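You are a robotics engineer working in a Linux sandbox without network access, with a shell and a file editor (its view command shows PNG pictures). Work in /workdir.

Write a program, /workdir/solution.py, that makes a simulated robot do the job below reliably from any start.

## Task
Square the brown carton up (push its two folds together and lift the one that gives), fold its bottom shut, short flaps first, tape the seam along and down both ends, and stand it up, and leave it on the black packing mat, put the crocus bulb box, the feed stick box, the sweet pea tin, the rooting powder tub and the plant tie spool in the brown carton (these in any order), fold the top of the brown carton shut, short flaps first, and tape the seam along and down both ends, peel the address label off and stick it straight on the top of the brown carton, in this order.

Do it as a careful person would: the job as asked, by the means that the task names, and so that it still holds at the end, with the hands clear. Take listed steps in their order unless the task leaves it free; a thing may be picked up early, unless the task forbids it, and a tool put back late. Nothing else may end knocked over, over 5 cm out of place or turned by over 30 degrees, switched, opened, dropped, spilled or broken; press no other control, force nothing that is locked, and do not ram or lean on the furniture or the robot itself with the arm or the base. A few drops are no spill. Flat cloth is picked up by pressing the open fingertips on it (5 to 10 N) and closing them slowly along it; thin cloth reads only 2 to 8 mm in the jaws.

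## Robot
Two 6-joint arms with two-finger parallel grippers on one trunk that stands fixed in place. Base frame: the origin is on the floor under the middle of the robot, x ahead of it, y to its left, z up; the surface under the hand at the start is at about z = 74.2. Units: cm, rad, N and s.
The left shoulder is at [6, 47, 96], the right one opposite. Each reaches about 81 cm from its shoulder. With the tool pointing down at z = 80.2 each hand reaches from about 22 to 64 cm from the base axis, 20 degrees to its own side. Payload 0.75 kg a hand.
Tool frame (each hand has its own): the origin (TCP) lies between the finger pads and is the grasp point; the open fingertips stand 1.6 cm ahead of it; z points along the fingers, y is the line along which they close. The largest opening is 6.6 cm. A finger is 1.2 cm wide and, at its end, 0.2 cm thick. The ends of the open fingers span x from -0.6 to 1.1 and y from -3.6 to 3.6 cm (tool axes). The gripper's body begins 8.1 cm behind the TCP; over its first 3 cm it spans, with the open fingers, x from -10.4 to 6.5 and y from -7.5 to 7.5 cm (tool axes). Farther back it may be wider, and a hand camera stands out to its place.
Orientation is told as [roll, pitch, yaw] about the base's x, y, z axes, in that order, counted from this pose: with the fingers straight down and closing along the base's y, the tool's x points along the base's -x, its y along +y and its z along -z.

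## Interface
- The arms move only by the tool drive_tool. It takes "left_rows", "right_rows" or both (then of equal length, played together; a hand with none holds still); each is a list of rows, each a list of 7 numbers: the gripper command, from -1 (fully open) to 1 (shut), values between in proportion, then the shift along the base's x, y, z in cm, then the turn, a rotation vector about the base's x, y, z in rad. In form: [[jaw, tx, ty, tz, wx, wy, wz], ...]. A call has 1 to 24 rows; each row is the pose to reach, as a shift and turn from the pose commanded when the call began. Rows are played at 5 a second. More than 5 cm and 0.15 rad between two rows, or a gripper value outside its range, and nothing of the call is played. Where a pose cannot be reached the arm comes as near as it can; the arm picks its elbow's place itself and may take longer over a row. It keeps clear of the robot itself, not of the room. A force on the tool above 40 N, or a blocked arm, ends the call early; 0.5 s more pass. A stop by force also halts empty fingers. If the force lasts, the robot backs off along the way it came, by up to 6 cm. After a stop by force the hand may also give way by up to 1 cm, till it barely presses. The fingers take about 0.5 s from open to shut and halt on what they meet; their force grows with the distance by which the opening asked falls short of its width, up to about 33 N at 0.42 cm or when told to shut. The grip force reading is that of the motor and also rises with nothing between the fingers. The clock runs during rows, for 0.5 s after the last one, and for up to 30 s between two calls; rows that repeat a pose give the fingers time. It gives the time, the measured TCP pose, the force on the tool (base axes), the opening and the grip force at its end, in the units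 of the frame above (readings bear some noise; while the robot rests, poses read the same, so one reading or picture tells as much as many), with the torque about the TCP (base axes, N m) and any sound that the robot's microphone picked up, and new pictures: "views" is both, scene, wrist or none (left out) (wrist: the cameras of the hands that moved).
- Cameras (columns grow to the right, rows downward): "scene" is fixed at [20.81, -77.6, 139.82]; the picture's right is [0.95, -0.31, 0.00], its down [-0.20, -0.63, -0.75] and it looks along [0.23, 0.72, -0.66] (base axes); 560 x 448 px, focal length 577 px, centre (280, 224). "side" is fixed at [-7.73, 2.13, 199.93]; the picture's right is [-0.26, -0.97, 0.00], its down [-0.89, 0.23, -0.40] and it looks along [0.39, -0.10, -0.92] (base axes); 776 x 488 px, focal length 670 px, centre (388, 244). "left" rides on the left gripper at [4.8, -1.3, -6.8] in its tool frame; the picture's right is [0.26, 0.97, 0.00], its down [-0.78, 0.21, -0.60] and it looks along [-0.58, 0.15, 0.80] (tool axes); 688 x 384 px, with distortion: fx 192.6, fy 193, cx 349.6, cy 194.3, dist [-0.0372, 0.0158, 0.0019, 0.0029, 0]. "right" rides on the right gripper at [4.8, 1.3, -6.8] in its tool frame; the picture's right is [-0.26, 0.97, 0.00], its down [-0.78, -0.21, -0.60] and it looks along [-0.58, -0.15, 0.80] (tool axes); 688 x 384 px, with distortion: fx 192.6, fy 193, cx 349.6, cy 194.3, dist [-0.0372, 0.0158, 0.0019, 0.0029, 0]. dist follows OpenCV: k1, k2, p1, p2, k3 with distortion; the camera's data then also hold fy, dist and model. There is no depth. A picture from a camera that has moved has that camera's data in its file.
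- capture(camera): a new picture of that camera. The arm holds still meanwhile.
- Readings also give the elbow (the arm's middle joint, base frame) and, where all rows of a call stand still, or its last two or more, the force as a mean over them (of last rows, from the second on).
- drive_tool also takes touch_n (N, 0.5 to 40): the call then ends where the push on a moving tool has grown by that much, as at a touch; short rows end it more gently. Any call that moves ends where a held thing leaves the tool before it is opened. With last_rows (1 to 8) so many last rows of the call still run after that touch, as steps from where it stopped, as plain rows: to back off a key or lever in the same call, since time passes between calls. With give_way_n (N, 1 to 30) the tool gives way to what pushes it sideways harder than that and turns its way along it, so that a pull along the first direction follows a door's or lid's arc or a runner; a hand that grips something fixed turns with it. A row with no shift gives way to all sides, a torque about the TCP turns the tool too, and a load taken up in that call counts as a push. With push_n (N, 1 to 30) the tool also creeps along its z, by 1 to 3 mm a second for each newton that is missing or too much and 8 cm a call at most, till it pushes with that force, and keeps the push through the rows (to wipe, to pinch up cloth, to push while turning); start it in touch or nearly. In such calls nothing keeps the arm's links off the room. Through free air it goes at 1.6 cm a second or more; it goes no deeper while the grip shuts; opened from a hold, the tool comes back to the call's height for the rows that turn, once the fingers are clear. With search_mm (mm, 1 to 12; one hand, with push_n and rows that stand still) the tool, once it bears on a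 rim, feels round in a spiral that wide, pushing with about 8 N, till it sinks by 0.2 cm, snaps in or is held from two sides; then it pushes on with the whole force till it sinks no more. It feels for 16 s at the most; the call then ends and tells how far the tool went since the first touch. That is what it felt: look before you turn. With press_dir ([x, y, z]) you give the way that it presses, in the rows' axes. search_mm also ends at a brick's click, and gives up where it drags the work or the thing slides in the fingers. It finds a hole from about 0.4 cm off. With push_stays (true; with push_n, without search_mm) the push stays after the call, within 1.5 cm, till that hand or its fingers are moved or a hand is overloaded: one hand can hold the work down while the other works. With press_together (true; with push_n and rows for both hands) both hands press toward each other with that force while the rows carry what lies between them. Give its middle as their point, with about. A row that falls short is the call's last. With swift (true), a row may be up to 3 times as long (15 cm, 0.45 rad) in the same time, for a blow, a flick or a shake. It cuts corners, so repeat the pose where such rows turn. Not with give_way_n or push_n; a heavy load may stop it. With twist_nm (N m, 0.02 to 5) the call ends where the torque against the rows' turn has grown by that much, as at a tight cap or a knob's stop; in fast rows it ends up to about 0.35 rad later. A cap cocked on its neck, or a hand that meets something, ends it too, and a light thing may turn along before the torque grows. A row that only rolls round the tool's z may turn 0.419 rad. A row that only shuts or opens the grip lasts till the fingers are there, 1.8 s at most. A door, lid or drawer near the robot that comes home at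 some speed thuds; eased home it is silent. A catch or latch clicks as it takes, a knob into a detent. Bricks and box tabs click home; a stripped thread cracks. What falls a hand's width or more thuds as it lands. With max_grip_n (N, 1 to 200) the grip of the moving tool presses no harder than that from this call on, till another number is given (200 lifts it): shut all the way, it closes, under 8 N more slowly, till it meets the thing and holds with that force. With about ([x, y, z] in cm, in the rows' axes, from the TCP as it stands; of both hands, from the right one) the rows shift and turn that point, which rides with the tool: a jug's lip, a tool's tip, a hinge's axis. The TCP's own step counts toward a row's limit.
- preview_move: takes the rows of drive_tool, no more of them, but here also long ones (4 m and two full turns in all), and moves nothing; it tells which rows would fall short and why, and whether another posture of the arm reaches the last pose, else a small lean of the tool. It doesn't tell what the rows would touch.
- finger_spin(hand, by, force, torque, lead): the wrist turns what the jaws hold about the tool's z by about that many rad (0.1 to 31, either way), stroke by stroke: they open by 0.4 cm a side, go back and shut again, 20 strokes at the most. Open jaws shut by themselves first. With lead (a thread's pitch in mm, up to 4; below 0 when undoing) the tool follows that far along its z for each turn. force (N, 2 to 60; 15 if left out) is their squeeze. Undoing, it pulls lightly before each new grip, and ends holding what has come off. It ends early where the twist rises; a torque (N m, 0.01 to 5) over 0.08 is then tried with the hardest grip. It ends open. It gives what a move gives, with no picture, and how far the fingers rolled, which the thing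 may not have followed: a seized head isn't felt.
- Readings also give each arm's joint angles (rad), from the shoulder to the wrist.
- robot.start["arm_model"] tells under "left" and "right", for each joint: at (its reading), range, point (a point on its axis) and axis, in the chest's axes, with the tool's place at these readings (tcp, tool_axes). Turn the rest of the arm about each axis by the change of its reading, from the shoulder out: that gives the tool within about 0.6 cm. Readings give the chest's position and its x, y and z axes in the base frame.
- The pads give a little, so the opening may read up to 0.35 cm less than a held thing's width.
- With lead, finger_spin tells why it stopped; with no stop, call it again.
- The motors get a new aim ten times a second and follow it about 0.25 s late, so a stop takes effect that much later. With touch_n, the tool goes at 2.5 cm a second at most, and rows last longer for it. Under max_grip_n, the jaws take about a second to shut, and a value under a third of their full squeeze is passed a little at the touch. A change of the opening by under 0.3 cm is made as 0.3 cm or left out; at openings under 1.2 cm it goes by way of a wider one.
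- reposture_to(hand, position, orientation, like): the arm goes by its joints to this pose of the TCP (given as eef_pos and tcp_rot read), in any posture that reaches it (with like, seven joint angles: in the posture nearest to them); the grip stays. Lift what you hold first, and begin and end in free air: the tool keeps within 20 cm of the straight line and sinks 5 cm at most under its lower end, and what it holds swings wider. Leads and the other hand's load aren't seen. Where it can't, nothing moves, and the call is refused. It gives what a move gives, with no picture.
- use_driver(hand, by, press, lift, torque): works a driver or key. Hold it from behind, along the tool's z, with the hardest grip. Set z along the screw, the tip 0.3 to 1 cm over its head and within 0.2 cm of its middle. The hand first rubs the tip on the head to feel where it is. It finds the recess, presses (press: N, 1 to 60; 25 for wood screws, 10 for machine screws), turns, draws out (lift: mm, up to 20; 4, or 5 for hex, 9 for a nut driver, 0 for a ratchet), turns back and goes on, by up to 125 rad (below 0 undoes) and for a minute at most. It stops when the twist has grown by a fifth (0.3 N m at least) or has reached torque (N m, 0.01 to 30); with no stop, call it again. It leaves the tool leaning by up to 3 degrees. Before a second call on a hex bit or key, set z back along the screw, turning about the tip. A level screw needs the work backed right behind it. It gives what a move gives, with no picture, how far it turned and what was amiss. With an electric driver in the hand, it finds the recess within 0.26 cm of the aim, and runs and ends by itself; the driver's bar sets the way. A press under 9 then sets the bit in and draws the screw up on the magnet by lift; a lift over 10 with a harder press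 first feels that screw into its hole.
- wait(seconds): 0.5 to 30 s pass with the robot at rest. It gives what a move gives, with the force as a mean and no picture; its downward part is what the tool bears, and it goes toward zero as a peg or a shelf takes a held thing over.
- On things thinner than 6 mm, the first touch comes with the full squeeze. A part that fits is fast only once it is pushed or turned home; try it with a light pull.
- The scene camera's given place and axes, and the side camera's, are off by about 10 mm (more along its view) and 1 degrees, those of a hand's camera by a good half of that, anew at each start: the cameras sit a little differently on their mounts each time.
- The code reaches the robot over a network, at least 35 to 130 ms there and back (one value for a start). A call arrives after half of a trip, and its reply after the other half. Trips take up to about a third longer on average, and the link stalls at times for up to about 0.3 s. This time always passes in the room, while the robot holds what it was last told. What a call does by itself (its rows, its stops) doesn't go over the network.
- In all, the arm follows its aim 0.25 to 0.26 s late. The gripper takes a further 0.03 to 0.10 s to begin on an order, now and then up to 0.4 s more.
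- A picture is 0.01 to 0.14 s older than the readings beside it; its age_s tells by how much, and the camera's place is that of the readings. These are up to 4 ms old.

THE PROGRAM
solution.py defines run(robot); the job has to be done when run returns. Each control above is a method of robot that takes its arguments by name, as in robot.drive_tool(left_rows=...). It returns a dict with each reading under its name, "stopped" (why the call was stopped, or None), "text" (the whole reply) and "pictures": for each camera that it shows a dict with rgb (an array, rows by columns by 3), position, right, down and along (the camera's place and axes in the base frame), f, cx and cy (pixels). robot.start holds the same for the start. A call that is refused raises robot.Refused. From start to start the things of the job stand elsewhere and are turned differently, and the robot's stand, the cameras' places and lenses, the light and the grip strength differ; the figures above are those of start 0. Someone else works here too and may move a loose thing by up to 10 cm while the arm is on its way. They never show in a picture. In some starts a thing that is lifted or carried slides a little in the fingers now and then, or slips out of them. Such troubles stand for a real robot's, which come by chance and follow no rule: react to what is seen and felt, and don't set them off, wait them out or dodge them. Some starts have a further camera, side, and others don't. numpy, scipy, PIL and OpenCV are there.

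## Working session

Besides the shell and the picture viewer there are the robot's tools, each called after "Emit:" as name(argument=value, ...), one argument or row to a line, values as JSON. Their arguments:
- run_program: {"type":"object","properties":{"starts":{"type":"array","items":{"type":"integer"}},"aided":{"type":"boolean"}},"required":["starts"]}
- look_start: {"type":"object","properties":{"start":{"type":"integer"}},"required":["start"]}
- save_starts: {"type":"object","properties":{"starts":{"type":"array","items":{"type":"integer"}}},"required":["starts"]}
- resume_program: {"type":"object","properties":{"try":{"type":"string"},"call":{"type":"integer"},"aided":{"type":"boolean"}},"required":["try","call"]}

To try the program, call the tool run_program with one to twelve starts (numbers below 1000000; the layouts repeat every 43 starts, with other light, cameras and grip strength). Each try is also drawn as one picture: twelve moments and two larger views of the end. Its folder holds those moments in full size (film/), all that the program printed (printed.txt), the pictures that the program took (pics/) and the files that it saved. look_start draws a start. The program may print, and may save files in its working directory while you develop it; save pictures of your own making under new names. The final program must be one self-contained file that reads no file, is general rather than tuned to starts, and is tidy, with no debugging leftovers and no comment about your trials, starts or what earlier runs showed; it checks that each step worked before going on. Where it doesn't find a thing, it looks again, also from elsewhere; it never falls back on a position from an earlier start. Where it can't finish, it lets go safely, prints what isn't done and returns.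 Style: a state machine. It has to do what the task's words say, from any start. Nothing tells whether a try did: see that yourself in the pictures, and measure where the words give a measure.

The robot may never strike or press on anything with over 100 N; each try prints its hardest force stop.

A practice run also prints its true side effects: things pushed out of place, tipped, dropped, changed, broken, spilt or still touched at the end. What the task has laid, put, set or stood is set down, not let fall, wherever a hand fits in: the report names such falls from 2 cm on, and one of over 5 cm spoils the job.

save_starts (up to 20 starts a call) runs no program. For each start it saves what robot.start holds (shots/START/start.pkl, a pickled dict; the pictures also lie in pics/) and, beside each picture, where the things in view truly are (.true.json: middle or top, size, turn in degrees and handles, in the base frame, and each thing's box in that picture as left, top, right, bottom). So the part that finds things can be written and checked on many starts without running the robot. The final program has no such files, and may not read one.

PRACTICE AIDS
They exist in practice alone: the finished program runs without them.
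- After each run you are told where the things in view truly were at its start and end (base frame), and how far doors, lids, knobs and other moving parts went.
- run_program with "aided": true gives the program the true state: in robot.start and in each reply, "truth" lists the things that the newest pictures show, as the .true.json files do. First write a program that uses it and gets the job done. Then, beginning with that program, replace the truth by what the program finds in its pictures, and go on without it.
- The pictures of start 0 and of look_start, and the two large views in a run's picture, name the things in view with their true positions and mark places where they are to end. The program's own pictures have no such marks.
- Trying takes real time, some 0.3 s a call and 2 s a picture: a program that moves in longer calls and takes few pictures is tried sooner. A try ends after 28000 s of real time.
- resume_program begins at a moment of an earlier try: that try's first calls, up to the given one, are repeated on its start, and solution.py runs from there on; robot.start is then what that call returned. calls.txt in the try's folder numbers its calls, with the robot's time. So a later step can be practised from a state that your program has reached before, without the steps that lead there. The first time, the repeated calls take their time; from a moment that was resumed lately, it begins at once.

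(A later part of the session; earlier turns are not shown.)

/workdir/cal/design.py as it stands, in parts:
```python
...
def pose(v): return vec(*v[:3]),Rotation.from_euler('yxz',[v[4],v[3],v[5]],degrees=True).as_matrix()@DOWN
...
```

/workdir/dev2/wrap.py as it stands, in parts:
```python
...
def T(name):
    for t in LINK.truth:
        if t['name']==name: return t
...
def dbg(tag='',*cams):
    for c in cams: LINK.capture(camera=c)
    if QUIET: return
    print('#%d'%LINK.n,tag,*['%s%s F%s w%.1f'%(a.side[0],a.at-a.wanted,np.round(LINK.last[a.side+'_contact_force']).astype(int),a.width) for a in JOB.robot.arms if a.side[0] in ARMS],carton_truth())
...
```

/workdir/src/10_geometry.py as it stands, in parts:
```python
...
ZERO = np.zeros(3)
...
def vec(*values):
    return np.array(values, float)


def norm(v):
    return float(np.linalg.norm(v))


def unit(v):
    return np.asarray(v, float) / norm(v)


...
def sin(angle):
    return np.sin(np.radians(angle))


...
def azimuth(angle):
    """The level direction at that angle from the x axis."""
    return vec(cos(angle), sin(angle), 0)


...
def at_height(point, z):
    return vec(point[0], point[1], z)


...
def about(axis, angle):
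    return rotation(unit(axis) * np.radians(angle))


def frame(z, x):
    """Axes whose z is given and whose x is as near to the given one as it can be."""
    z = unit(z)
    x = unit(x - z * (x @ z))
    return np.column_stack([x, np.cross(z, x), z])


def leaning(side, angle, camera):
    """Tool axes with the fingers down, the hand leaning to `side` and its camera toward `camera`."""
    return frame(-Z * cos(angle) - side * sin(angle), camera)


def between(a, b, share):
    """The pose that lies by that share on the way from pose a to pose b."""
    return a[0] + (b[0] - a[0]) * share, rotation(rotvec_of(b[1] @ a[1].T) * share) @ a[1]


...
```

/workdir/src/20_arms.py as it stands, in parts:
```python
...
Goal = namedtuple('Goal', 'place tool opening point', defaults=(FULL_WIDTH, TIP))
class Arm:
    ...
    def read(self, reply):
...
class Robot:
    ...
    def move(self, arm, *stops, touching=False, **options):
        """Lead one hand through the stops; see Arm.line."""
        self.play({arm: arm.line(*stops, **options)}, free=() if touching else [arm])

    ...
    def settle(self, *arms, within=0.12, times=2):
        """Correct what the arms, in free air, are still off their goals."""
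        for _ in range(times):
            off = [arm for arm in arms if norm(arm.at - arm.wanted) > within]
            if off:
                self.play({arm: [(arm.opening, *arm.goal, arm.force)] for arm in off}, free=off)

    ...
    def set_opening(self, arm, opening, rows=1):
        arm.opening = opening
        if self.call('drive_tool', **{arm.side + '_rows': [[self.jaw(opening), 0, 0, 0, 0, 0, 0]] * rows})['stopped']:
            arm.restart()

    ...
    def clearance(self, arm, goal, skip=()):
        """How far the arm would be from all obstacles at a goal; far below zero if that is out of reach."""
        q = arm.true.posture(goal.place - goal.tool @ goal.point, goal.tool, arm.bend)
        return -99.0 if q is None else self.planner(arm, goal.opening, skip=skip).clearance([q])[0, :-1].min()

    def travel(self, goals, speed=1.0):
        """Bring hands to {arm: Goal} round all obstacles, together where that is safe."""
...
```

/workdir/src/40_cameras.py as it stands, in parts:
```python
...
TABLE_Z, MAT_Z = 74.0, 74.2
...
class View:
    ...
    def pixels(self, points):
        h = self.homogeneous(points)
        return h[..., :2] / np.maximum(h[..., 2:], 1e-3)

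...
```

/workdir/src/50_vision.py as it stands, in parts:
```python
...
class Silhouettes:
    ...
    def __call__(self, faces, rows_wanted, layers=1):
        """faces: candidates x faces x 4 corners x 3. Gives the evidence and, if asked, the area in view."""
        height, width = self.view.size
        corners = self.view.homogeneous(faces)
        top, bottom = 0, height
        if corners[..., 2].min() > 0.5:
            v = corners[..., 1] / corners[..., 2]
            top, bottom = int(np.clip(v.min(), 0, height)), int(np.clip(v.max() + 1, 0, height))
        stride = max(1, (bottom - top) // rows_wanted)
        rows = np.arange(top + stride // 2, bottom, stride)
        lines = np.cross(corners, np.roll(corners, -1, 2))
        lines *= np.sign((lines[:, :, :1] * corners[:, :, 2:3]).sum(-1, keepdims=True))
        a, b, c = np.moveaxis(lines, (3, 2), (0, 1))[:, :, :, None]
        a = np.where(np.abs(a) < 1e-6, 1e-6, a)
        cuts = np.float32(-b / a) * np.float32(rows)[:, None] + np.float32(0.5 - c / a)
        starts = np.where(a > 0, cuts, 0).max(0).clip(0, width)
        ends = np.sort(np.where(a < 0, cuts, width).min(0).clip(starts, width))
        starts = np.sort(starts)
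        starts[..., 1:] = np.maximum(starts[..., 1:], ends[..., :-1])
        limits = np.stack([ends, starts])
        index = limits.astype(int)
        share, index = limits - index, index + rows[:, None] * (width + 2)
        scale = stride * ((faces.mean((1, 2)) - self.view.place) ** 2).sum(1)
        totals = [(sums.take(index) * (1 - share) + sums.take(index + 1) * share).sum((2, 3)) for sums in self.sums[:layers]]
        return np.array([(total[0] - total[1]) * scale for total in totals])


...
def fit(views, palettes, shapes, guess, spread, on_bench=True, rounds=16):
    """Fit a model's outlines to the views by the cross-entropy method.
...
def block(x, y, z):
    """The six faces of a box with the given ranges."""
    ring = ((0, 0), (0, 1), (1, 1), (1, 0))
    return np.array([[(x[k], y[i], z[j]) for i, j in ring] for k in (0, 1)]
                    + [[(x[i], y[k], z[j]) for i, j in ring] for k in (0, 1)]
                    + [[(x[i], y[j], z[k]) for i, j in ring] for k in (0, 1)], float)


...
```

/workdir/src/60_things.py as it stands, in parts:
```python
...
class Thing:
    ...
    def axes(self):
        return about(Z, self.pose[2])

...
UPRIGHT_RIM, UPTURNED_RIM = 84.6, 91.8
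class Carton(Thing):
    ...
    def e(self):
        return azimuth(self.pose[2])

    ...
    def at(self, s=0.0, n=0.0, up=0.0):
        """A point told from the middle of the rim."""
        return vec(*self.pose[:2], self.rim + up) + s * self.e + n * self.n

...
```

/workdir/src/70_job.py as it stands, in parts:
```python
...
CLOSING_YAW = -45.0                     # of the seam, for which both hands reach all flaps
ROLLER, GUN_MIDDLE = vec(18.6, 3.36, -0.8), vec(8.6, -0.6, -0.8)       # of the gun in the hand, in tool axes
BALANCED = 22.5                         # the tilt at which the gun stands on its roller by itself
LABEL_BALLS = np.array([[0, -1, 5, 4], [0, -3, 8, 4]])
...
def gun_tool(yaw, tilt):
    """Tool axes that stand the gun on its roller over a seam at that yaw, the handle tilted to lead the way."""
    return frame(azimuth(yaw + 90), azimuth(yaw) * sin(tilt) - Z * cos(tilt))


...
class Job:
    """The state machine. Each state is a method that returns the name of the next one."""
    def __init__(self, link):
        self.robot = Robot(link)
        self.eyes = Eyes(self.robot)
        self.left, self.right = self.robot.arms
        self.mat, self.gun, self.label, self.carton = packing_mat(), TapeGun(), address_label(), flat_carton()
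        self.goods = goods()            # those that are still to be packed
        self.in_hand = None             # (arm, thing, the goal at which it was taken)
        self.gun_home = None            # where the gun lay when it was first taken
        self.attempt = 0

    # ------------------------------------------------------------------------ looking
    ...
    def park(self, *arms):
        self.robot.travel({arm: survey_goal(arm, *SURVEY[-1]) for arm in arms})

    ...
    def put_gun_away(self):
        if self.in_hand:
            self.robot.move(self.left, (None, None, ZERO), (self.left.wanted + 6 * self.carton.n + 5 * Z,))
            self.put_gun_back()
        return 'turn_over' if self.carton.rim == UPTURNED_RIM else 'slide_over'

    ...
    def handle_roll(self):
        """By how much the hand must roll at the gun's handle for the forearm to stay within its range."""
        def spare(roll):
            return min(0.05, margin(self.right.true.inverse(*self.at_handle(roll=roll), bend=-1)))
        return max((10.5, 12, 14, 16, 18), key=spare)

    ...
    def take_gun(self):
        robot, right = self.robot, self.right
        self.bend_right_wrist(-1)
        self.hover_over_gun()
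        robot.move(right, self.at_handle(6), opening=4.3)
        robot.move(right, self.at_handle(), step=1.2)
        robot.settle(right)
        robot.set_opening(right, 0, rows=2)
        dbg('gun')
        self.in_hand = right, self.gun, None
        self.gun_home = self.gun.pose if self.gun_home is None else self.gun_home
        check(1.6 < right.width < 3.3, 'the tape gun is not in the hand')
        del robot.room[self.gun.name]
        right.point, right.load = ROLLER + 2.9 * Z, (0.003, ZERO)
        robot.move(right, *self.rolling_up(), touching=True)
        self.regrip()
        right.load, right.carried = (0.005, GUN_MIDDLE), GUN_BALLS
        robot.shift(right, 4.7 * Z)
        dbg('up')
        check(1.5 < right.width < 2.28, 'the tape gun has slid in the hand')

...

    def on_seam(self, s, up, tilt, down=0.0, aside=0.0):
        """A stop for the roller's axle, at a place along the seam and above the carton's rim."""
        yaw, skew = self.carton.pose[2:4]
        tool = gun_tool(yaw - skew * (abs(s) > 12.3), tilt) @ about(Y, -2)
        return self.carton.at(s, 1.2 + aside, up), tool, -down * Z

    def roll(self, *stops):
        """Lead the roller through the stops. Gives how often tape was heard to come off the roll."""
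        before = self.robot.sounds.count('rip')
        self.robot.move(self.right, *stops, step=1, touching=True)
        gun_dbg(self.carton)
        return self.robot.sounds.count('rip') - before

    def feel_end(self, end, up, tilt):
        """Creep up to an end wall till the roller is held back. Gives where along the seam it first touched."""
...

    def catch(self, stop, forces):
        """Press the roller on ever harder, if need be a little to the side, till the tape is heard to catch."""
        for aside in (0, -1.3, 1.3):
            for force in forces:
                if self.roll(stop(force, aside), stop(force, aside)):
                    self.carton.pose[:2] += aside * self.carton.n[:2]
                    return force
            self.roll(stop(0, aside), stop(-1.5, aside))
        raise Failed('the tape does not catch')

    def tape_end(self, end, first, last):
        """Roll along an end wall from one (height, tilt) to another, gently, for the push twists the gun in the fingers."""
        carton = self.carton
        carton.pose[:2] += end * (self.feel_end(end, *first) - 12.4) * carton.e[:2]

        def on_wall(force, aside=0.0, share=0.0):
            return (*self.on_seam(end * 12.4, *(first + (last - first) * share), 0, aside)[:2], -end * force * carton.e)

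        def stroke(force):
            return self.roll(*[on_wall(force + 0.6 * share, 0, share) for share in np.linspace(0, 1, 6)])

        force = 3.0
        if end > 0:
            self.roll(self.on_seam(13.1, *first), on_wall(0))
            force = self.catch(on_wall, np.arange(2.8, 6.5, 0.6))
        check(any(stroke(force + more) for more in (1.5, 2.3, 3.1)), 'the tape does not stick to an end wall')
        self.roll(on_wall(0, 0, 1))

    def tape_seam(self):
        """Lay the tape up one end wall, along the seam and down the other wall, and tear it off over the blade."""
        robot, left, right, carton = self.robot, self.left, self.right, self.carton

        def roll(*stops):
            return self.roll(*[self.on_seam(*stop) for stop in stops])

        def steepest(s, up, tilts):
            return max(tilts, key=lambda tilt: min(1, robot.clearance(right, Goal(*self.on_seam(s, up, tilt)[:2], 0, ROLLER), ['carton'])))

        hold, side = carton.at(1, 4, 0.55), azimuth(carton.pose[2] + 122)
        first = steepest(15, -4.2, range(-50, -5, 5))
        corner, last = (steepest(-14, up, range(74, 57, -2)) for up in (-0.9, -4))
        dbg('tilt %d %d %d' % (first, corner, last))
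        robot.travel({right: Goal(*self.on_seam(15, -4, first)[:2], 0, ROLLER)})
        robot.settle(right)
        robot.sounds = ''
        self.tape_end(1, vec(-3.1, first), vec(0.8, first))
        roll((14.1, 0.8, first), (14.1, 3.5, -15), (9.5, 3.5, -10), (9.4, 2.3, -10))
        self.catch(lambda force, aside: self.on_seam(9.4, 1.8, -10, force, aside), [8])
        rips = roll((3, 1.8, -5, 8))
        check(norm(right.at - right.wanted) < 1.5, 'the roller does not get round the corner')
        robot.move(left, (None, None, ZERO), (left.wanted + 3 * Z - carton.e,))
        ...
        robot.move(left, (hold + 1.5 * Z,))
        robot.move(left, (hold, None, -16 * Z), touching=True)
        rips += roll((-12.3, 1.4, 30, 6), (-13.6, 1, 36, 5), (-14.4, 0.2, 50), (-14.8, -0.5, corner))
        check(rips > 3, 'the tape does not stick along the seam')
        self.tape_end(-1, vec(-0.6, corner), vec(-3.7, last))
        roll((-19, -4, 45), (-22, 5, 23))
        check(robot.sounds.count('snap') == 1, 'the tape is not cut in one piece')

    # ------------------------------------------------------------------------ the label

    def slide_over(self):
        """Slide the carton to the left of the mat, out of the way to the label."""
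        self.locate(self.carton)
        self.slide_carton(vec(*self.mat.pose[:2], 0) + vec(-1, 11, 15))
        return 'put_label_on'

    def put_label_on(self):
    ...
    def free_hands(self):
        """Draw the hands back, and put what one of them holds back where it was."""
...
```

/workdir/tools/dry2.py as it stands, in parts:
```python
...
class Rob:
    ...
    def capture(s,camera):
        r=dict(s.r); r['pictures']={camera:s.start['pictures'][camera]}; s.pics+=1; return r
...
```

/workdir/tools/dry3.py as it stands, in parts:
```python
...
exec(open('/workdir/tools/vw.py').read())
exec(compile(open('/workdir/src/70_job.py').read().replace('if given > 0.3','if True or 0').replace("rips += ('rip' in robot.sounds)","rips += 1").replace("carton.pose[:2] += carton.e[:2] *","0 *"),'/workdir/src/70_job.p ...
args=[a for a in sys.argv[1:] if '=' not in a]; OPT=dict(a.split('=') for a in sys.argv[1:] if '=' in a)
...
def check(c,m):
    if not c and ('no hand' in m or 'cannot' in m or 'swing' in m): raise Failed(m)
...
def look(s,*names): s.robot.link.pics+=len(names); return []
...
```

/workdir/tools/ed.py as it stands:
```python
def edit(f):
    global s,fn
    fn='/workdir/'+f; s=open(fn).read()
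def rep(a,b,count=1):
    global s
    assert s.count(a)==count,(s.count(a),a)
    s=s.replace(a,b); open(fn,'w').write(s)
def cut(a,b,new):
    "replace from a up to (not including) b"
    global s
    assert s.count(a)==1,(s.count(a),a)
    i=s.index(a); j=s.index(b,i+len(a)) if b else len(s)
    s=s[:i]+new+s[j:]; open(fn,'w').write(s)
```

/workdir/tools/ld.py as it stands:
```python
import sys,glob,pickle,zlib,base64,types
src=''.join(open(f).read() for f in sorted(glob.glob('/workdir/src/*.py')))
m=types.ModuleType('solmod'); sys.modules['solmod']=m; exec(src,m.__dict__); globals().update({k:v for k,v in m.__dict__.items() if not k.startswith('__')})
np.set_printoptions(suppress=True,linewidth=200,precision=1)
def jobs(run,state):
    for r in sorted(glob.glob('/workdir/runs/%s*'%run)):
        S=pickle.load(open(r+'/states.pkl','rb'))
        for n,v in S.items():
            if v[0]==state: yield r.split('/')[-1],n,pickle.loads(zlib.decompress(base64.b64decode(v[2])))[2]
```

View /workdir/tmp/a.png

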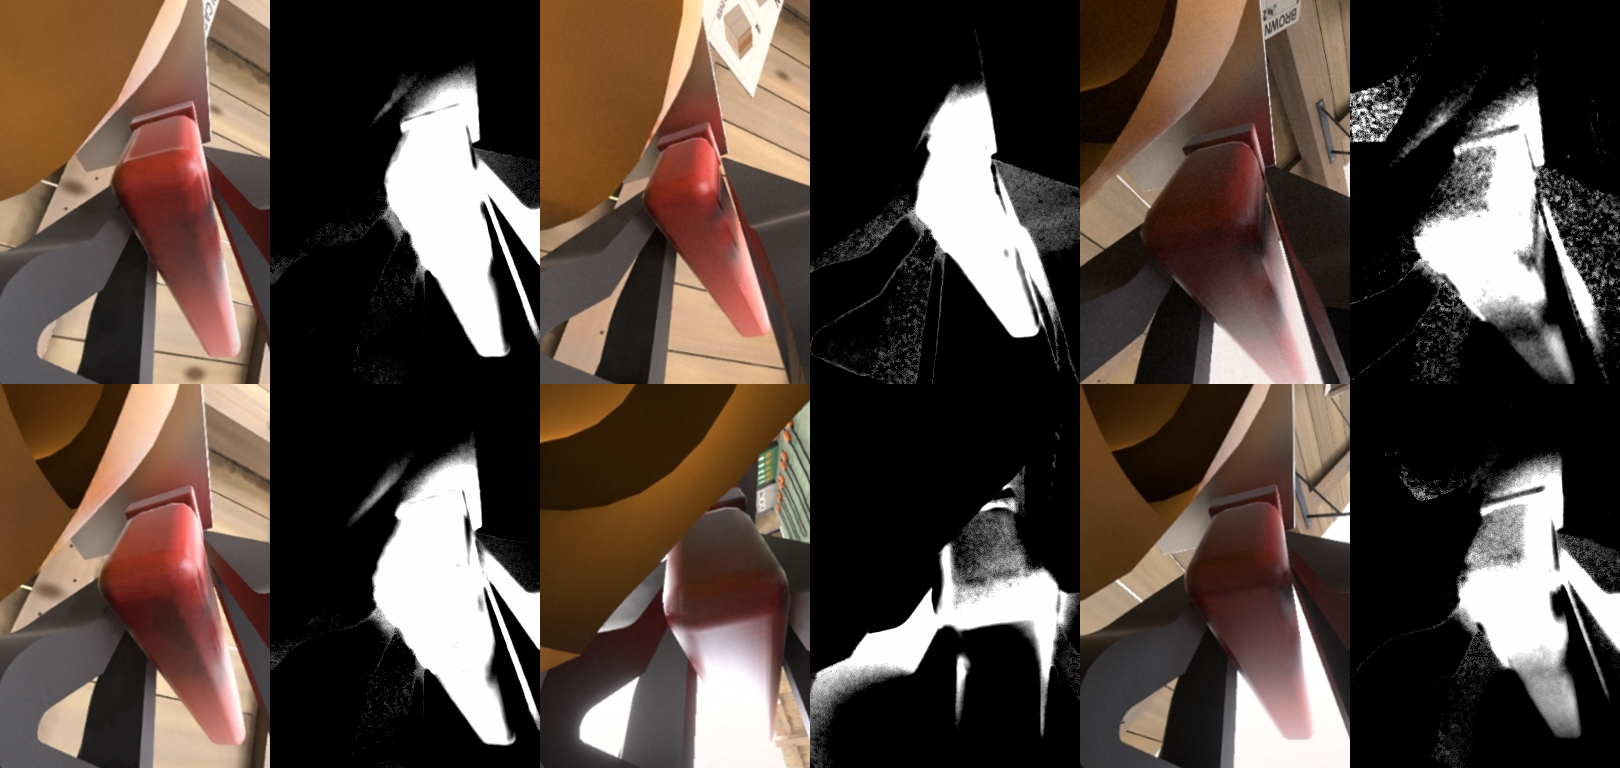

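```bash
cd /workdir && cat > tmp/ih2.py <<'E'
exec(open('tools/ld.py').read())
import time
D=pickle.load(open('tmp/ih.pkl','rb'))
def hue(v):
    r,g,b=np.moveaxis(cv2.GaussianBlur(v.rgb,(0,0),1.0)*v.gains,2,0)
    return np.clip(((r-g)-1.6*np.abs(g-b))/(r+30)*12-0.7,-1,1)
_ev=m.evidence
m.evidence=lambda v,p: hue(v) if p=='hue' else _ev(v,p)
def turned(faces,P):
    R=Rotation.from_rotvec(np.radians(P[:,3:6])).as_matrix()
    return np.einsum('cij,fkj->cfki',R,faces)+P[:,None,None,:3]
def truth(g,p,tool):
    w=(np.array(g['handles'][0])-g['centre'])@tool; h=(np.array(g['handles'][0])-p)@tool
    return np.degrees((-w[2]-0.23)/9.35), 90-g['tilt'], h
def pred(P,tool):
    R=Rotation.from_rotvec(np.radians(P[3:6])).as_matrix()
    return np.degrees(np.arcsin((R@unit(vec(9.3,-1.7,0)))[2])), np.degrees(np.arcsin((tool@R@-Z)[2])), R@vec(-4.3,0,-0.9)+P[:3]
def draw(v,faces):
    im=v.rgb[:,:,::-1].copy()
    for P in faces:
        cv2.polylines(im,[(v.pixels(P)*16).astype(np.int32)],True,(255,255,0),1,cv2.LINE_AA,4)
    return im[:,180:450]
if __name__=='__main__':
    H=block((-10.6,2.3),(-1,1),(-2.35,0.6))
    ims=[]
    for i in range(0,len(D),6):
        run,n,v,g,p,tool=D[i]; t0=time.time()
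        P,c,a=fit([v],['hue'],lambda P:[turned(H,P)],np.zeros(6),(.5,.3,.6,3,3,3),on_bench=False,rounds=25)
        t=truth(g,p,tool); q=pred(P,tool)
        print(run,n,'tilt%4.0f'%np.degrees(np.arccos(-tool[2,0])),P,c.round(2),'lean %.1f/%.1f el %.1f/%d'%(q[0],t[0],q[1],t[1]),q[2]-t[2],'%.1fs'%(time.time()-t0))
        ims.append(draw(v,turned(H,P[None])[0]))
    ims=ims[::3][:12]; cv2.imwrite('tmp/a.png',np.vstack([np.hstack(ims[:6]),np.hstack(ims[6:])]))
E
sed -i 's/scale = stride \* ((faces.mean((1, 2)) - self.view.place) \*\* 2).sum(1)/scale = stride * norm(faces.mean((0, 1, 2)) - self.view.place) ** 2/' src/50_vision.py && python3 tmp/ih2.py
```

```text
183 205 tilt  51 [ 0.6  0.1 -0.7 -1.9  4.2  1.7] [0.7] lean -3.9/-2.0 el 1.5/-1 [ 0.3 -0.4 -0.5] 0.3s
183 223 tilt  51 [ 0.7  0.1 -0.9 -1.6  5.3  0.5] [0.7] lean -5.0/-1.7 el 2.6/-2 [ 0.3 -0.5 -0.5] 0.3s
183 253 tilt  68 [ 0.1 -0.1 -0.5  2.   8.3  1.6] [0.5] lean -8.5/-3.8 el 1.2/1 [ 0.5 -0.1  0.8] 0.2s
184 213 tilt  51 [ 0.4  0.1  0.  -3.   4.   0.6] [0.7] lean -3.4/-5.3 el 0.5/2 [ 0.3 -0.4 -0.6] 0.2s
184 234 tilt  24 [0.2 0.  0.4 0.4 7.8 1.2] [0.6] lean -7.7/-2.4 el 6.9/0 [ 0.6 -0.7  0.9] 0.2s
184 322 tilt  51 [ 0.5  0.1 -0.5 -2.5  5.2  2.4] [0.7] lean -4.7/-2.6 el 1.5/-3 [ 0.4 -0.5 -0.7] 0.2s
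184 341 tilt   9 [-0.1 -0.1 -0.  -2.7  4.6  0.8] [0.6] lean -4.1/-1.7 el 3.8/0 [-0.  -0.7  0. ] 0.2s
184 369 tilt  68 [ 0.1 -0.1  0.   1.1  8.7  2.1] [0.5] lean -8.8/-3.0 el 2.5/3 [ 0.6 -0.1  1. ] 0.2s
185 641 tilt  51 [ 0.7  0.5 -0.5 -1.6  4.7 -1.3] [0.7] lean -4.3/-4.2 el 1.8/2 [ 1.2  0.6 -0.4] 0.3s
185 662 tilt  24 [ 0.1 -0.2  0.6  1.1  8.4  4.8] [0.5] lean -8.5/-4.3 el 8.1/3 [ 0.4 -0.4  0.7] 0.2s
186 711 tilt  40 [ 0.7  0.4 -1.4  0.5  3.2  1.6] [0.7] lean -3.2/-1.2 el 3.3/-1 [ 0.9  0.4 -0.1] 0.3s
186 729 tilt   4 [ 0.2 -0.1 -1.   0.1  5.6  5.5] [0.5] lean -5.6/-2.0 el 5.7/1 [ 0.4 -0.3  0.5] 0.3s
191 203 tilt  51 [ 0.6  0.1  0.1 -1.8  1.6  1.2] [0.7] lean -1.3/-1.4 el -0.1/0 [ 0.5 -0.4 -0.4] 0.3s
191 222 tilt  10 [-0.1  0.1 -0.  -2.5  0.9 -0.4] [0.7] lean -0.5/2.0 el 0.5/-3 [-0.1 -0.5 -0. ] 0.3s
191 245 tilt  78 [-0.  -0.   0.1  2.3  7.3 -1.3] [0.5] lean -7.7/-3.4 el -0.8/-1 [ 0.6 -0.1  0.7] 0.3s
191 327 tilt  51 [ 0.7  0.1 -1.6 -0.8  2.7  1.7] [0.7] lean -2.5/-0.2 el 1.5/-1 [ 0.1 -0.5 -0.2] 0.3s
191 348 tilt  25 [ 0.5 -0.2 -0.9 -0.1  9.8  7.2] [0.4] lean -9.7/-3.2 el 8.7/0 [ 0.6 -1.3  1.3] 0.3s
191 435 tilt  50 [ 0.6  0.1 -1.2 -2.2  4.8  2.5] [0.7] lean -4.4/-2.0 el 1.8/-2 [ 0.3 -0.5 -0.4] 0.3s
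191 454 tilt   9 [ 0.1 -0.1 -0.9 -3.5  5.5  1.1] [0.5] lean -4.8/-2.9 el 4.3/1 [ 0.1 -0.6  0.1] 0.3s
191 540 tilt  50 [ 0.6  0.1 -1.2 -2.1  4.4  2.1] [0.7] lean -4.0/-0.8 el 1.1/-3 [ 0.3 -0.5 -0.3] 0.3s
191 559 tilt   4 [ 0.5  0.  -1.1 -2.1  8.2  3.5] [0.5] lean -7.8/-4.0 el 7.9/3 [ 0.6 -0.7  0.1] 0.3s
191 644 tilt  51 [ 0.7  0.  -1.5 -1.7  2.5  1.8] [0.8] lean -2.2/0.8 el 0.9/-2 [ 0.2 -0.5 -0.2] 0.3s
191 668 tilt  78 [ 1.3  0.2  1.   0.   5.5 -5. ] [0.4] lean -5.3/-2.6 el 0.7/0 [1.7 0.4 3.1] 0.3s
191 754 tilt  51 [ 0.6  0.1 -1.1 -2.2  4.7  2.2] [0.7] lean -4.3/-2.1 el 1.5/-2 [ 0.3 -0.5 -0.5] 0.3s
191 775 tilt  24 [-0.1 -0.3 -0.5 -4.5  8.1  4.4] [0.4] lean -7.4/-3.3 el 8.8/4 [ 0.1 -1.1  0.9] 0.3s
192 633 tilt  51 [ 0.9  0.5 -1.6 -0.2  4.   0.3] [0.8] lean -3.9/-2.3 el 2.8/0 [ 1.1  0.6 -0.2] 0.3s
192 652 tilt  10 [ 0.6  0.2 -1.3  0.9  6.8  4. ] [0.6] lean -6.8/-3.9 el 6.4/2 [0.7 0.1 0.2] 0.3s
192 672 tilt  24 [ 1.4  0.1  0.9 -1.4  3.  11.1] [0.4] lean -2.9/-6.6 el 3.8/6 [ 1.6 -0.6  1.7] 0.3s
192 760 tilt  51 [ 1.   0.4 -0.9 -0.7  2.1 -1.7] [0.7] lean -1.9/-4.4 el 1.1/5 [ 1.   0.4 -0.1] 0.3s
192 779 tilt   4 [ 0.6  0.2 -0.6  1.   4.9  1.9] [0.6] lean -5.0/-5.6 el 4.9/3 [0.5 0.2 0.3] 0.3s
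193 202 tilt  51 [ 0.5  0.1 -0.9 -1.   4.2  1.7] [0.7] lean -4.0/-4.0 el 0.8/0 [ 0.1 -0.5 -0.4] 0.3s
193 221 tilt  10 [ 0.6  0.1 -1.  -1.5  8.8  2.5] [0.6] lean -8.4/-4.8 el 6.3/2 [ 0.5 -0.7 -0.1] 0.3s
193 239 tilt   5 [-0.4  0.1 -0.4 -3.9  8.3  2. ] [0.5] lean -7.5/-9.8 el 5.9/7 [-0.3 -0.5  0.3] 0.3s
194 638 tilt  26 [ 0.1  0.4 -0.4 -1.7  4.5 -2.1] [0.7] lean -4.1/-6.8 el 1.5/5 [0.4 0.5 0. ] 0.3s
194 656 tilt  29 [ 0.7  0.5 -0.9  0.1  9.1 -4.9] [0.7] lean -8.9/-9.3 el 7.0/6 [ 1.   0.5 -0.4] 0.3s
```

View /workdir/tmp/a.png

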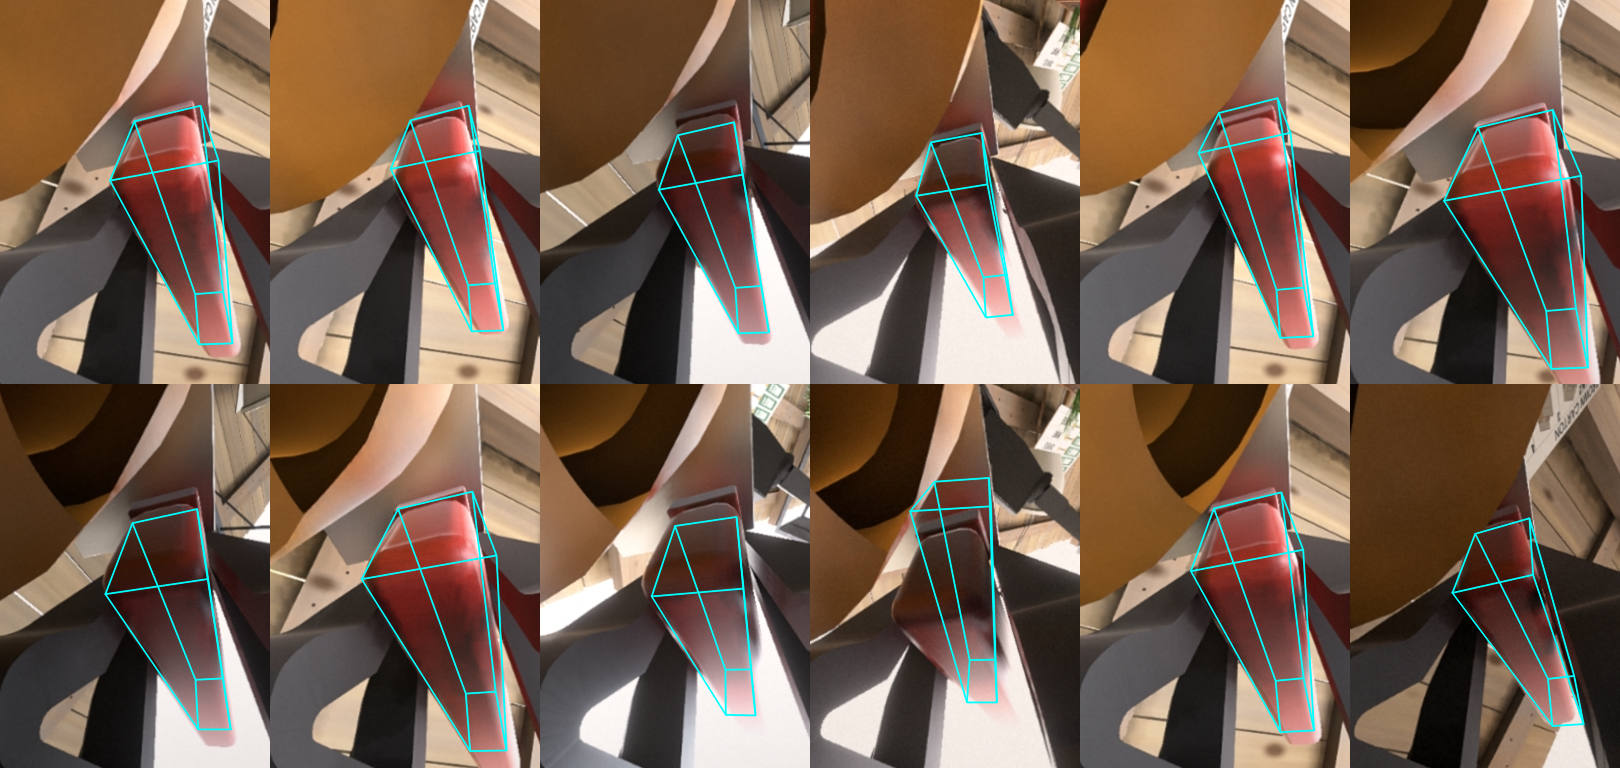

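```bash
cd /workdir && python3 tmp/g2.py 160 161 162 163 164 165 167 168 169 170 173 174 176 177 178 179 182 183 184 185 186 191 192 193 194 | sed 's/ \. / /g'; ls runs/178_start64/pics/*left.png runs/174*/pics/*left.png runs/170*/pics/*left.png
```

```text
-- 160_start48 
  N-1 N-2:rr T+0:rr T-2:rrr .r F+0:r F-0:r 
-- 161_start52 
  N+1 N+1:rr T+0:rr T+1:rrr .r .r F+2:r 
-- 162_start54 
  T-2 T-1 T-1:r T+0:r T+0:r T+0 T+1 T+1 T+1 T+2 T+2 
-- 163_start54 
  N+0 N-4 N-6 N-7 
-- 164_start52 
  N-5 N-3:r T-6 T-7:S 
-- 165_start56 
  N+3 N+2:r T+1:rrr T+1:rrr .r F-2:r F-2:r 
-- 167_start54 
  N-0 N+0:r T+0:rrr T-1:rrr .r F+1:r F-1:r 
-- 168_start52 
  N-5 N-2:r T+0:rrr T-3:rrr .r F-2:r F-3:r 
-- 169_start44 
  N+2 N+2:r T+0:rr T+0:rrr .r F-2:r F-2:r 
-- 170_start48 
  N+3 N+3:r T+0:rrr T+0:rrrr .r F+1:r F-1:r 
-- 173_start57 
  N-7 N-7 N-5 N-9 N-8 N-8 
-- 174_start61 
  N-3 N-4:r T+0:rr T+0:rrr .r F-3:r F-4:rr 
-- 176_start57 
  N+1 N+1 N+1 N+1:r N-1:r N+1 T+0:r T+0:rr T+0:rrr .r F-1 F-2 F-2 F-2 F-2 F-2:r .r F-5 .S 
-- 177_start64 
  N-5 N-7 N-7:r N-5 T-2:r T+0:rr T+0:rrrr .r F-9 F-18 F-18 F-18 F-18 F-18 F-18 F-18 F-18 F-18 F-18 F-18 F-18 F-18 F-18 F-18 F-18 F-18 F-18 
-- 178_start64 
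  N-3 N-2 N-2 N-2:r N-3:r N-3 T+0:r T+0:r T+0:rrrr .r F-2:r F-2 .S 
-- 179_start57 
  N+1 N+2 N+2 N+1:r N+1 N-1:r N-1 T-7 T-7 T-7 T-6:Sr T+0 T-3 
-- 182_start57 
  N+3 N+3 N+3 N+3 N+3:r N+3 N+7:r N+5 T-6 T-6 T-9 T-9 T-4 T-5 
-- 183_start57 
  N+3 N+4 N+4 N+4 N+4:r N+5:r N+4 T-1:r T+0:rr T+1:rrr .r F-1:r F-2 .S 
-- 184_start57 
  N+4 N+5 N+4 N+4:r N+8 N+9 T-1:Sr T+0:rr T+0:rrr .r F-1 F-3 
  N+6 N+7 N+7 N+7:r N+9:r N+7 T+0:r T+1:rr T+4:rrr .r F+1 F-0:r F+0 .S 
-- 185_start64 
  N-2 N-2 N-2 N-2 N-1:r N+0:r N+0 T+2:r T+3:rr T+3:rrr .r F-6 F-9:r F-9 .S 
-- 186_start61 
  N-0 N-1:r N+2:r N+1 T+0:r T+1:rr T+2:rrrr .r F-4:rr F-4 .S 
-- 191_start57 
  N+1 N+1 N+1 N+0:r N+3 N+1 T-2 T-2 T-2:Sr T+0:rr T+0:rrrr .r F-2:rr F-2 .S 
  N+1 N-0 N+1:r N+0 N-0 T+0:Sr T+0:rr T+0:rrrr .r F-5:r F-5 F-5 
  N+5 N+6 N+6 N+6:r N+7 N+6 T+1:Sr T+3 T+5:S 
  N+4 N+4 N+4 N+4:r N+6 N+7 T+0:Sr T+3:r T+5:S 
  N+2 N+1 N+2:r N+0 N+2 T-2:Sr T+0:rr T+0:rrrr .r F-6:r F-7 .S 
  N+5 N+5 N+5:r N+8 N+7 T+1:Sr T+2:rr T+4:rrrr .r F-6 F-7 F-8 
-- 192_start64 
  N-1 N-1 N-1 N-1:r N+0 N+2 T+2 T+2 T+2 T+2 T+4:Sr T+5:rr T+6:rrrr .r F-9:rr F-10 .S 
  N-5 N-4 N-4:r N-3:r N-3 T+3:r T+3:rr T+1:rrrr .r F-8:rrr F-9 .S 
-- 193_start57 
  N+3 N+2 N+2 N+2:r N+10:r N+10 T+2 T+1 T+1 T+0 T+6:r T+7 T+5:S 
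-- 194_start64 
  N-5 N-3 N-4 N-5 N-4 N-4 N+0:r N+4 N+6 N+6 runs/170_start48/pics/188_left.png
runs/170_start48/pics/201_left.png
runs/170_start48/pics/258_left.png
runs/174_start61/pics/580_left.png
runs/174_start61/pics/635_left.png
runs/178_start64/pics/650_left.png
runs/178_start64/pics/723_left.png
```

```bash
cd /workdir && python3 - <<'E'
exec(open('tools/ld.py').read())
D=pickle.load(open('tmp/ih.pkl','rb'))
ims=[]
for i in (50,64,104):
    run,n,v,g,p,tool=D[i]; print(run,n)
    im=cv2.resize(np.ascontiguousarray(v.rgb[:,150:460,::-1]),None,fx=1.7,fy=1.7,interpolation=cv2.INTER_CUBIC)
    im=(255*(im/255.)**0.7).astype(np.uint8); ims.append(im)
cv2.imwrite('tmp/a.png',np.hstack(ims))
E
```

```text
185 647
186 723
191 441
```

View /workdir/tmp/a.png

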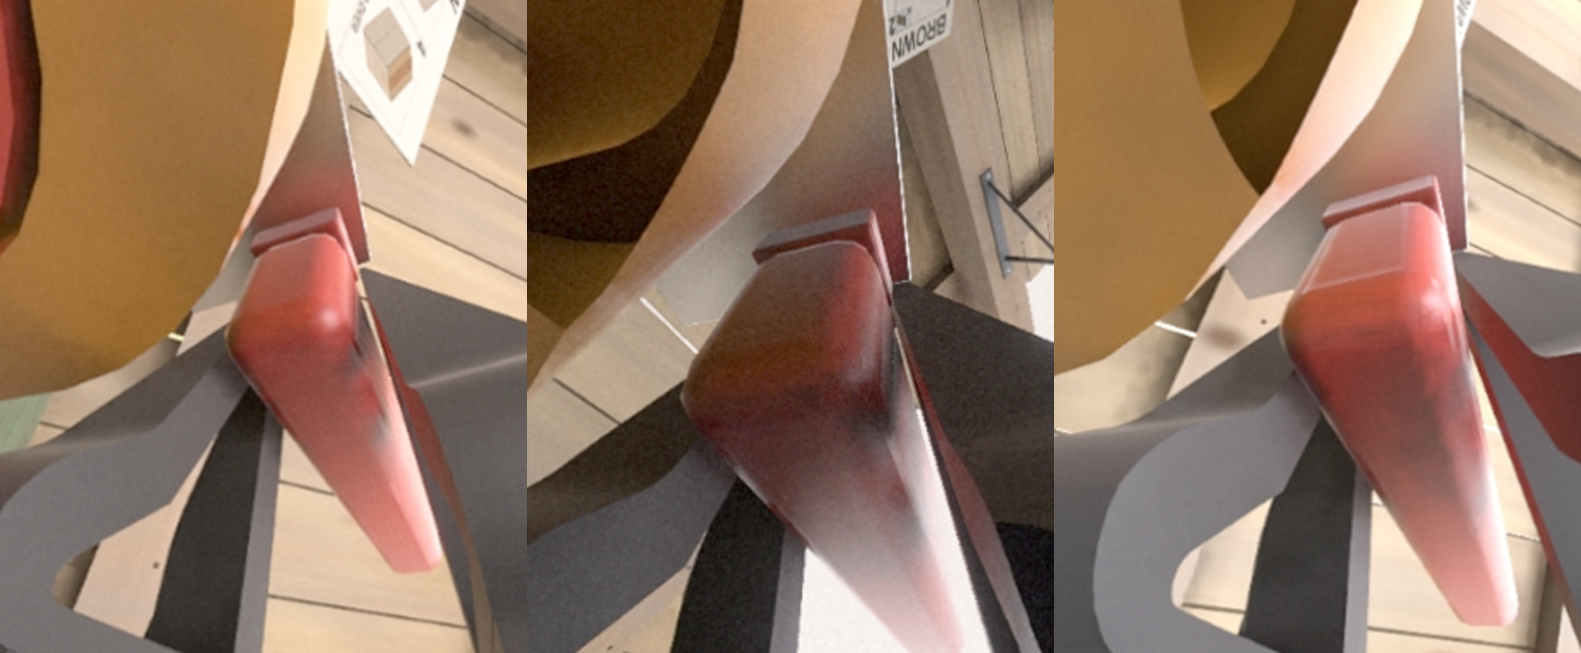

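```bash
cd /workdir && cp src/70_job.py tmp/70_before_seat.py && cat > tmp/e.py <<'E'
exec(open('tools/ed.py').read()); edit('src/70_job.py')
rep("""        self.gun_home = None            # where the gun lay when it was first taken
""","""        self.gun_home = None            # where the gun lay when it was first taken
        self.seat = np.eye(3)           # how the gun is turned in the fingers
""")
cut("    def on_seam(self","    def roll(self",'''    def on_seam(self, s, up, tilt, down=0.0):
        """A stop for the roller's axle, at a place along the seam and above the carton's rim."""
        skew = (SKEW if self.carton.rim == UPTURNED_RIM else -SKEW) * (abs(s) > 12.3)
        return self.carton.at(s, 0, up), gun_tool(self.carton.pose[2] - skew, tilt) @ self.seat.T, -down * Z

''')
cut("    def catch(self","    # ------------------------------------------------------------------------ the label",'''    def tape_end(self, end, first, last):
        """Roll along an end wall from one (height, tilt) to another, gently, for the push twists the gun in the fingers."""
        carton = self.carton
        carton.pose[:2] += end * (self.feel_end(end, *first) - 12.4) * carton.e[:2]

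        def on_wall(force, share=0.0):
            return (*self.on_seam(end * 12.4, *(first + (last - first) * share))[:2], -end * force * carton.e)

        def stroke(force):
            return self.roll(*[on_wall(force + 0.6 * share, share) for share in np.linspace(0, 1, 6)])

        force = 3.0
        if end > 0:
            self.roll(self.on_seam(13.1, *first), on_wall(0))
            force = next((force for force in np.arange(2.8, 7, 0.6) if self.roll(on_wall(force), on_wall(force))), None)
            check(force, 'the tape does not catch')
        check(any(stroke(force + more) for more in (1.5, 2.3, 3.1)), 'the tape does not stick to an end wall')
        self.roll(on_wall(0, 1))

    def tape_seam(self):
        """Lay the tape up one end wall, along the seam and down the other wall, and tear it off over the blade."""
        robot, left, right, carton = self.robot, self.left, self.right, self.carton

        def roll(*stops):
            return self.roll(*[self.on_seam(*stop) for stop in stops])

        def goal(*stop):
            return Goal(*self.on_seam(*stop)[:2], 0, right.point)

        def steepest(s, up, tilts):
            return max(tilts, key=lambda tilt: min(0.4, robot.clearance(right, goal(s, up, tilt), ['carton'])))

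        hold, side = carton.at(1, 4, 0.55), azimuth(carton.pose[2] + 122)
        robot.travel({right: goal(16, 4, -10)})
        self.look_at_seat()
        first = steepest(15, -4.2, range(-50, -5, 5))
        robot.travel({right: goal(15, -4, first)})
        robot.settle(right)
        robot.sounds = ''
        self.tape_end(1, vec(-3.1, first), vec(0.8, first))
        roll((14.1, 0.8, first), (14.1, 3.5, -15), (11, 3.5, -10))
        self.look_at_seat()
        roll((9.5, 3.3, -10), (9.4, 2.3, -10), (9.4, 1.8, -10, 8), (9.4, 1.8, -10, 8))
        rips = roll((3, 1.8, -5, 8))
        check(norm(right.at - right.wanted) < 1.5, 'the roller does not get round the corner')
        robot.move(left, (None, None, ZERO), (left.wanted + 3 * Z - carton.e,))
        robot.travel({left: Goal(hold + 7 * side + 2.5 * Z, leaning(side, 58, -Z), 0)})
        rips += roll((-3.5, 1.8, 10, 8), (-9, 1.7, 25, 8))
        robot.move(left, (hold + 1.5 * Z,))
        robot.move(left, (hold, None, -16 * Z), touching=True)
        corner, last = (steepest(-14, up, range(70, 57, -2)) for up in (-0.9, -4))
        dbg('tilt %d %d %d' % (first, corner, last))
        rips += roll((-12.3, 1.4, 30, 6), (-13.6, 1, 36, 5), (-14.4, 0.2, 50), (-14.8, -0.5, corner))
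        check(rips > 3, 'the tape does not stick along the seam')
        self.look_at_seat()
        self.tape_end(-1, vec(-0.6, corner), vec(-3.7, last))
        roll((-19, -4, 45), (-22, 5, 23))
        check(robot.sounds.count('snap') == 1, 'the tape is not cut in one piece')

''')
rep("BALANCED = 22.5 ","SKEW = 2.4                              # by which the squared carton stays off square\nBALANCED = 22.5 ")
E
python3 tmp/e.py && cat tools/ed.py && cat > tmp/x11.py <<'E'
VAR='A'
def true_seat():
    g=T('red tape gun'); R=JOB.right
    h=(vec(*g['handles'][0])-R.p)@R.tool; d=(vec(*g['centre'])-R.p)@R.tool-h
    return np.degrees((d[2]-0.23)/9.35),h
def keep(views,tag):
    out=[]
    for v in views:
        d=dict(vars(v)); d['rgb']=cv2.imencode('.png',v.rgb)[1]; d['open']=np.packbits(v.open); d['inside']=np.packbits(v.inside); d['colours']=None; d['arms']=None; out.append(d)
    pickle.dump((tag,VAR,out,T('red tape gun'),JOB.right.p,JOB.right.tool,JOB.carton.pose,JOB.carton.rim,JOB.right.width),open('seat%03d.pkl'%LINK.n,'wb'))
def look_at_seat(self):
    views=self.eyes.look('left','scene','right') if self.tries<2 else self.eyes.look('right')
    th,h=true_seat()
    if self.tries<2: keep(views,'s')
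    self.seat=about(Y,-th)@about(X,-5.5 if VAR=='A' else 0)
    self.right.point=vec(0,0,h[2]+4.3*sin(th))+self.seat@(ROLLER*[1,1,0])
    print('#%d seat %.1f'%(LINK.n,th),h,'w%.2f'%self.right.width)
Job.look_at_seat=look_at_seat
def gun_dbg(carton):
    LINK.capture(camera='right'); g=T('red tape gun'); R=JOB.right
    if g: open('gun.txt','a').write(repr((LINK.n,g,T('brown carton'),R.p.tolist(),R.tool.tolist(),carton.pose.tolist(),carton.rim))+'\n')
def regrip(self):
    robot, right = self.robot, self.right
    if VAR=='A': return
    robot.set_opening(right, 2.8)
    right.point, right.load = ROLLER * [1, 0, 1], (0.001, ZERO)
    tool = gun_tool(CLOSING_YAW, BALANCED)
    way=((-0.6,0.3),(0.6,0.7),(-0.6,0.7),(0.6,0.6),(0,0.6)) if VAR=='B' else ((-0.6,0.4),(0.6,1),(-0.6,1.4),(0.6,1.3),(0,1.2))
    robot.move(right, *[(right.wanted + tool @ vec(along, 0, deeper), tool) for along, deeper in way], step=0.7, touching=True)
    robot.set_opening(right, 0, rows=2)
    right.point = ROLLER + 2.9 * Z
Job.regrip=regrip
_ru=Job.rolling_up
def rolling_up(self):
    global BALANCED
    if VAR!='A': return _ru(self)
    lying, upright = frame(-Z, self.gun.axes[:, 0]), gun_tool(CLOSING_YAW, 10) @ about(X, 5.5)
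    shares = np.linspace(self.handle_roll() / 87, 1, 16)
    tools = [between((ZERO, lying), (ZERO, upright), share)[1] for share in shares]
    aside = np.clip(35 + self.gun.pose[1] - self.carton.pose[1], 0, 6) * np.clip(4 * (shares - shares[0]), 0, 1)
    pressed = 0.7 * np.clip(np.arange(15, -1, -1) / 4, 0, 1)
    return [(at_height(self.gun.pose, TABLE_Z + 0.1 + 1.2 * norm(tool[:2, 2]) - down) - way * Y, tool)
            for tool, way, down in zip(tools, aside, pressed)]
Job.rolling_up=rolling_up
_tg=Job.take_gun
def take_gun(self):
    self.seat=np.eye(3); _tg(self); self.right.point=ROLLER
Job.take_gun=take_gun
_seal=Job.seal
def seal(self):
    global VAR
    k=int(abs(self.carton.pose[0]*1000))%3
    for self.tries in range(4):
        VAR='ABC'[(k+self.tries)%3]; self.attempt=self.tries; print('#%d try'%LINK.n,VAR)
        try: _seal(self); print(VAR,'ok'); self.put_gun_away(); self.park(self.left,self.right); continue
        except Failed as e: print(VAR,str(e)[-24:])
        for _ in range(2):
            with suppress(Failed):
                self.free_hands(); break
    return 'done'
Job.seal=seal
E
./mk QUIET=1 SIDE=1 tmp/x11.py
```

```text
def edit(f):
    global s,fn
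    fn='/workdir/'+f; s=open(fn).read()
def rep(a,b,count=1):
    global s
    assert s.count(a)==count,(s.count(a),a)
    s=s.replace(a,b); open(fn,'w').write(s)
def cut(a,b,new):
    "replace from a up to (not including) b"
    global s
    assert s.count(a)==1,(s.count(a),a)
    i=s.index(a); j=s.index(b,i+len(a)) if b else len(s)
    s=s[:i]+new+s[j:]; open(fn,'w').write(s)
```

```bash
cd /workdir && sed -i 's/for self.tries in range(4)/for self.tries in range(NTRY)/; s/%3\]; self.attempt/%3]; self.attempt/' tmp/x11.py && sed -i 's/check(1.5 < right.width < 2.28/check(1.5 < right.width < 2.4/' src/70_job.py && ./mk -r 172_start57 161 NTRY=1 QUIET=1 SIDE=1 tmp/x11.py
```

```text
172_start57 161; 
```

Emit:
resume_program(
  try="172_start57",
  call=161,
  aided=true,
)

```text
start 57: the program ran to its end; ended at 410 s after 80 calls; force stops 0; side effects: none; picture: runs/195_start57/film.png
truly, at the start (base frame, cm): brown carton middle [43.5, -9.5, 74.4], turned -90.0 degrees; black packing mat top [43.5, -17.0, 74.2], turned 90.0 degrees; crocus bulb box middle [32.5, 18.8, 76.0], turned -115.0 degrees; brown carton inside top [39.0, -9.5, 82.0], turned -90.0 degrees; feed stick box middle [45.0, 12.5, 75.2], turned -87.0 degrees; sweet pea tin middle [53.0, 8.1, 75.2], turned -117.0 degrees; rooting powder tub middle [64.0, -10.7, 76.0], turned -69.0 degrees; plant tie spool middle [61.9, 14.8, 76.0], turned -19.0 degrees; address label middle [66.5, -27.0, 81.5], turned -90.0 degrees; brown carton left bottom flap middle [35.0, -6.0, 75.0], turned to 0.0 degrees (shut 90.0, open 0.0); brown carton left wall middle [43.5, -6.0, 75.0], turned to 2.0 degrees (shut 90.0, open 0.0); brown carton front bottom flap middle [34.6, -9.5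, 74.4], turned to 0.0 degrees (shut 90.0, open 0.0); brown carton back bottom flap middle [34.6, -24.5, 75.3], turned to 0.0 degrees (shut 90.0, open 0.0); brown carton back wall middle [43.5, -24.5, 75.3], turned to 178.0 degrees (shut 90.0, open 0.0); brown carton right bottom flap middle [35.0, -28.0, 74.6], turned to -0.0 degrees (shut 90.0, open 0.0); brown carton left top flap middle [52.0, -6.0, 75.0], turned to 0.0 degrees (shut 90.0, open 0.0)
truly, at the end (base frame, cm): brown carton middle [44.7, -5.7, 86.8], turned 138.0 degrees; crocus bulb box middle [33.7, 29.2, 76.0], turned -32.0 degrees; brown carton inside top [39.6, -11.4, 91.3], turned 138.0 degrees; feed stick box middle [45.0, 12.5, 75.2], turned -87.0 degrees; sweet pea tin middle [53.0, 8.1, 75.2], turned -117.0 degrees; rooting powder tub middle [55.1, 19.7, 76.0], turned -6.0 degrees; plant tie spool middle [61.9, 14.8, 76.0], turned -19.0 degrees; address label middle [66.5, -27.0, 81.5], turned -90.0 degrees; red tape gun middle [47.9, -45.9, 76.9], turned 4.0 degrees; brown carton back wall middle [34.0, -16.7, 86.8], turned to 92.4 degrees (shut 90.0, open 0.0); brown carton back bottom flap middle [36.5, -13.8, 91.9], turned to 90.2 degrees (shut 90.0, open 0.0); hanging planter middle [62.0, 31.0, 121.1], turned 90.0 degrees; brown carton left bottom flap middle [44.9, -16.0, 91.4], turned to 91.6 degrees (shut 90.0, open 0.0); brown carton left wall middle [47.7, -18.6, 86.8], turned to 87.6 degrees (shut 90.0, open 0.0); brown carton back top flap middle [34.1, -16.6, 78.0], turned to 1.8 degrees (shut 90.0, open 0.0); tube plug middle [54.6, 54.4, 74.7], turned -90.0 degrees
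truly, parts that move: brown carton left bottom flap turns from 90 (shut) to 0 (open) degrees: 0 at the start, 0 to 91.7 on the way, 91.6 at the end; brown carton left wall turns from 90 (shut) to 0 (open) degrees: 2 at the start, 2 to 87.6 on the way, 87.6 at the end; brown carton front bottom flap turns from 90 (shut) to 0 (open) degrees: 0 at the start, 0 to 90.4 on the way, 90.4 at the end; brown carton back bottom flap turns from 90 (shut) to 0 (open) degrees: 0 at the start, -1.4 to 90.5 on the way, 90.2 at the end; brown carton back wall turns from 90 (shut) to 0 (open) degrees: 178 at the start, 92.4 to 178 on the way, 92.4 at the end; brown carton right bottom flap turns from 90 (shut) to 0 (open) degrees: -0 at the start, -0 to 94.2 on the way, 93.8 at the end; brown carton left top flap turns from 90 (shut) to 0 (open) degrees: 0 at the start, 0 to 0 on the way, 0 at the end; brown carton right wall turns from 90 (shut) to 0 (open) degrees: 87.4 at the start, 87.4 to 87.6 on the way, 87.6 at the end
15:30:51 A ok
 end #241 t410 real 104
```

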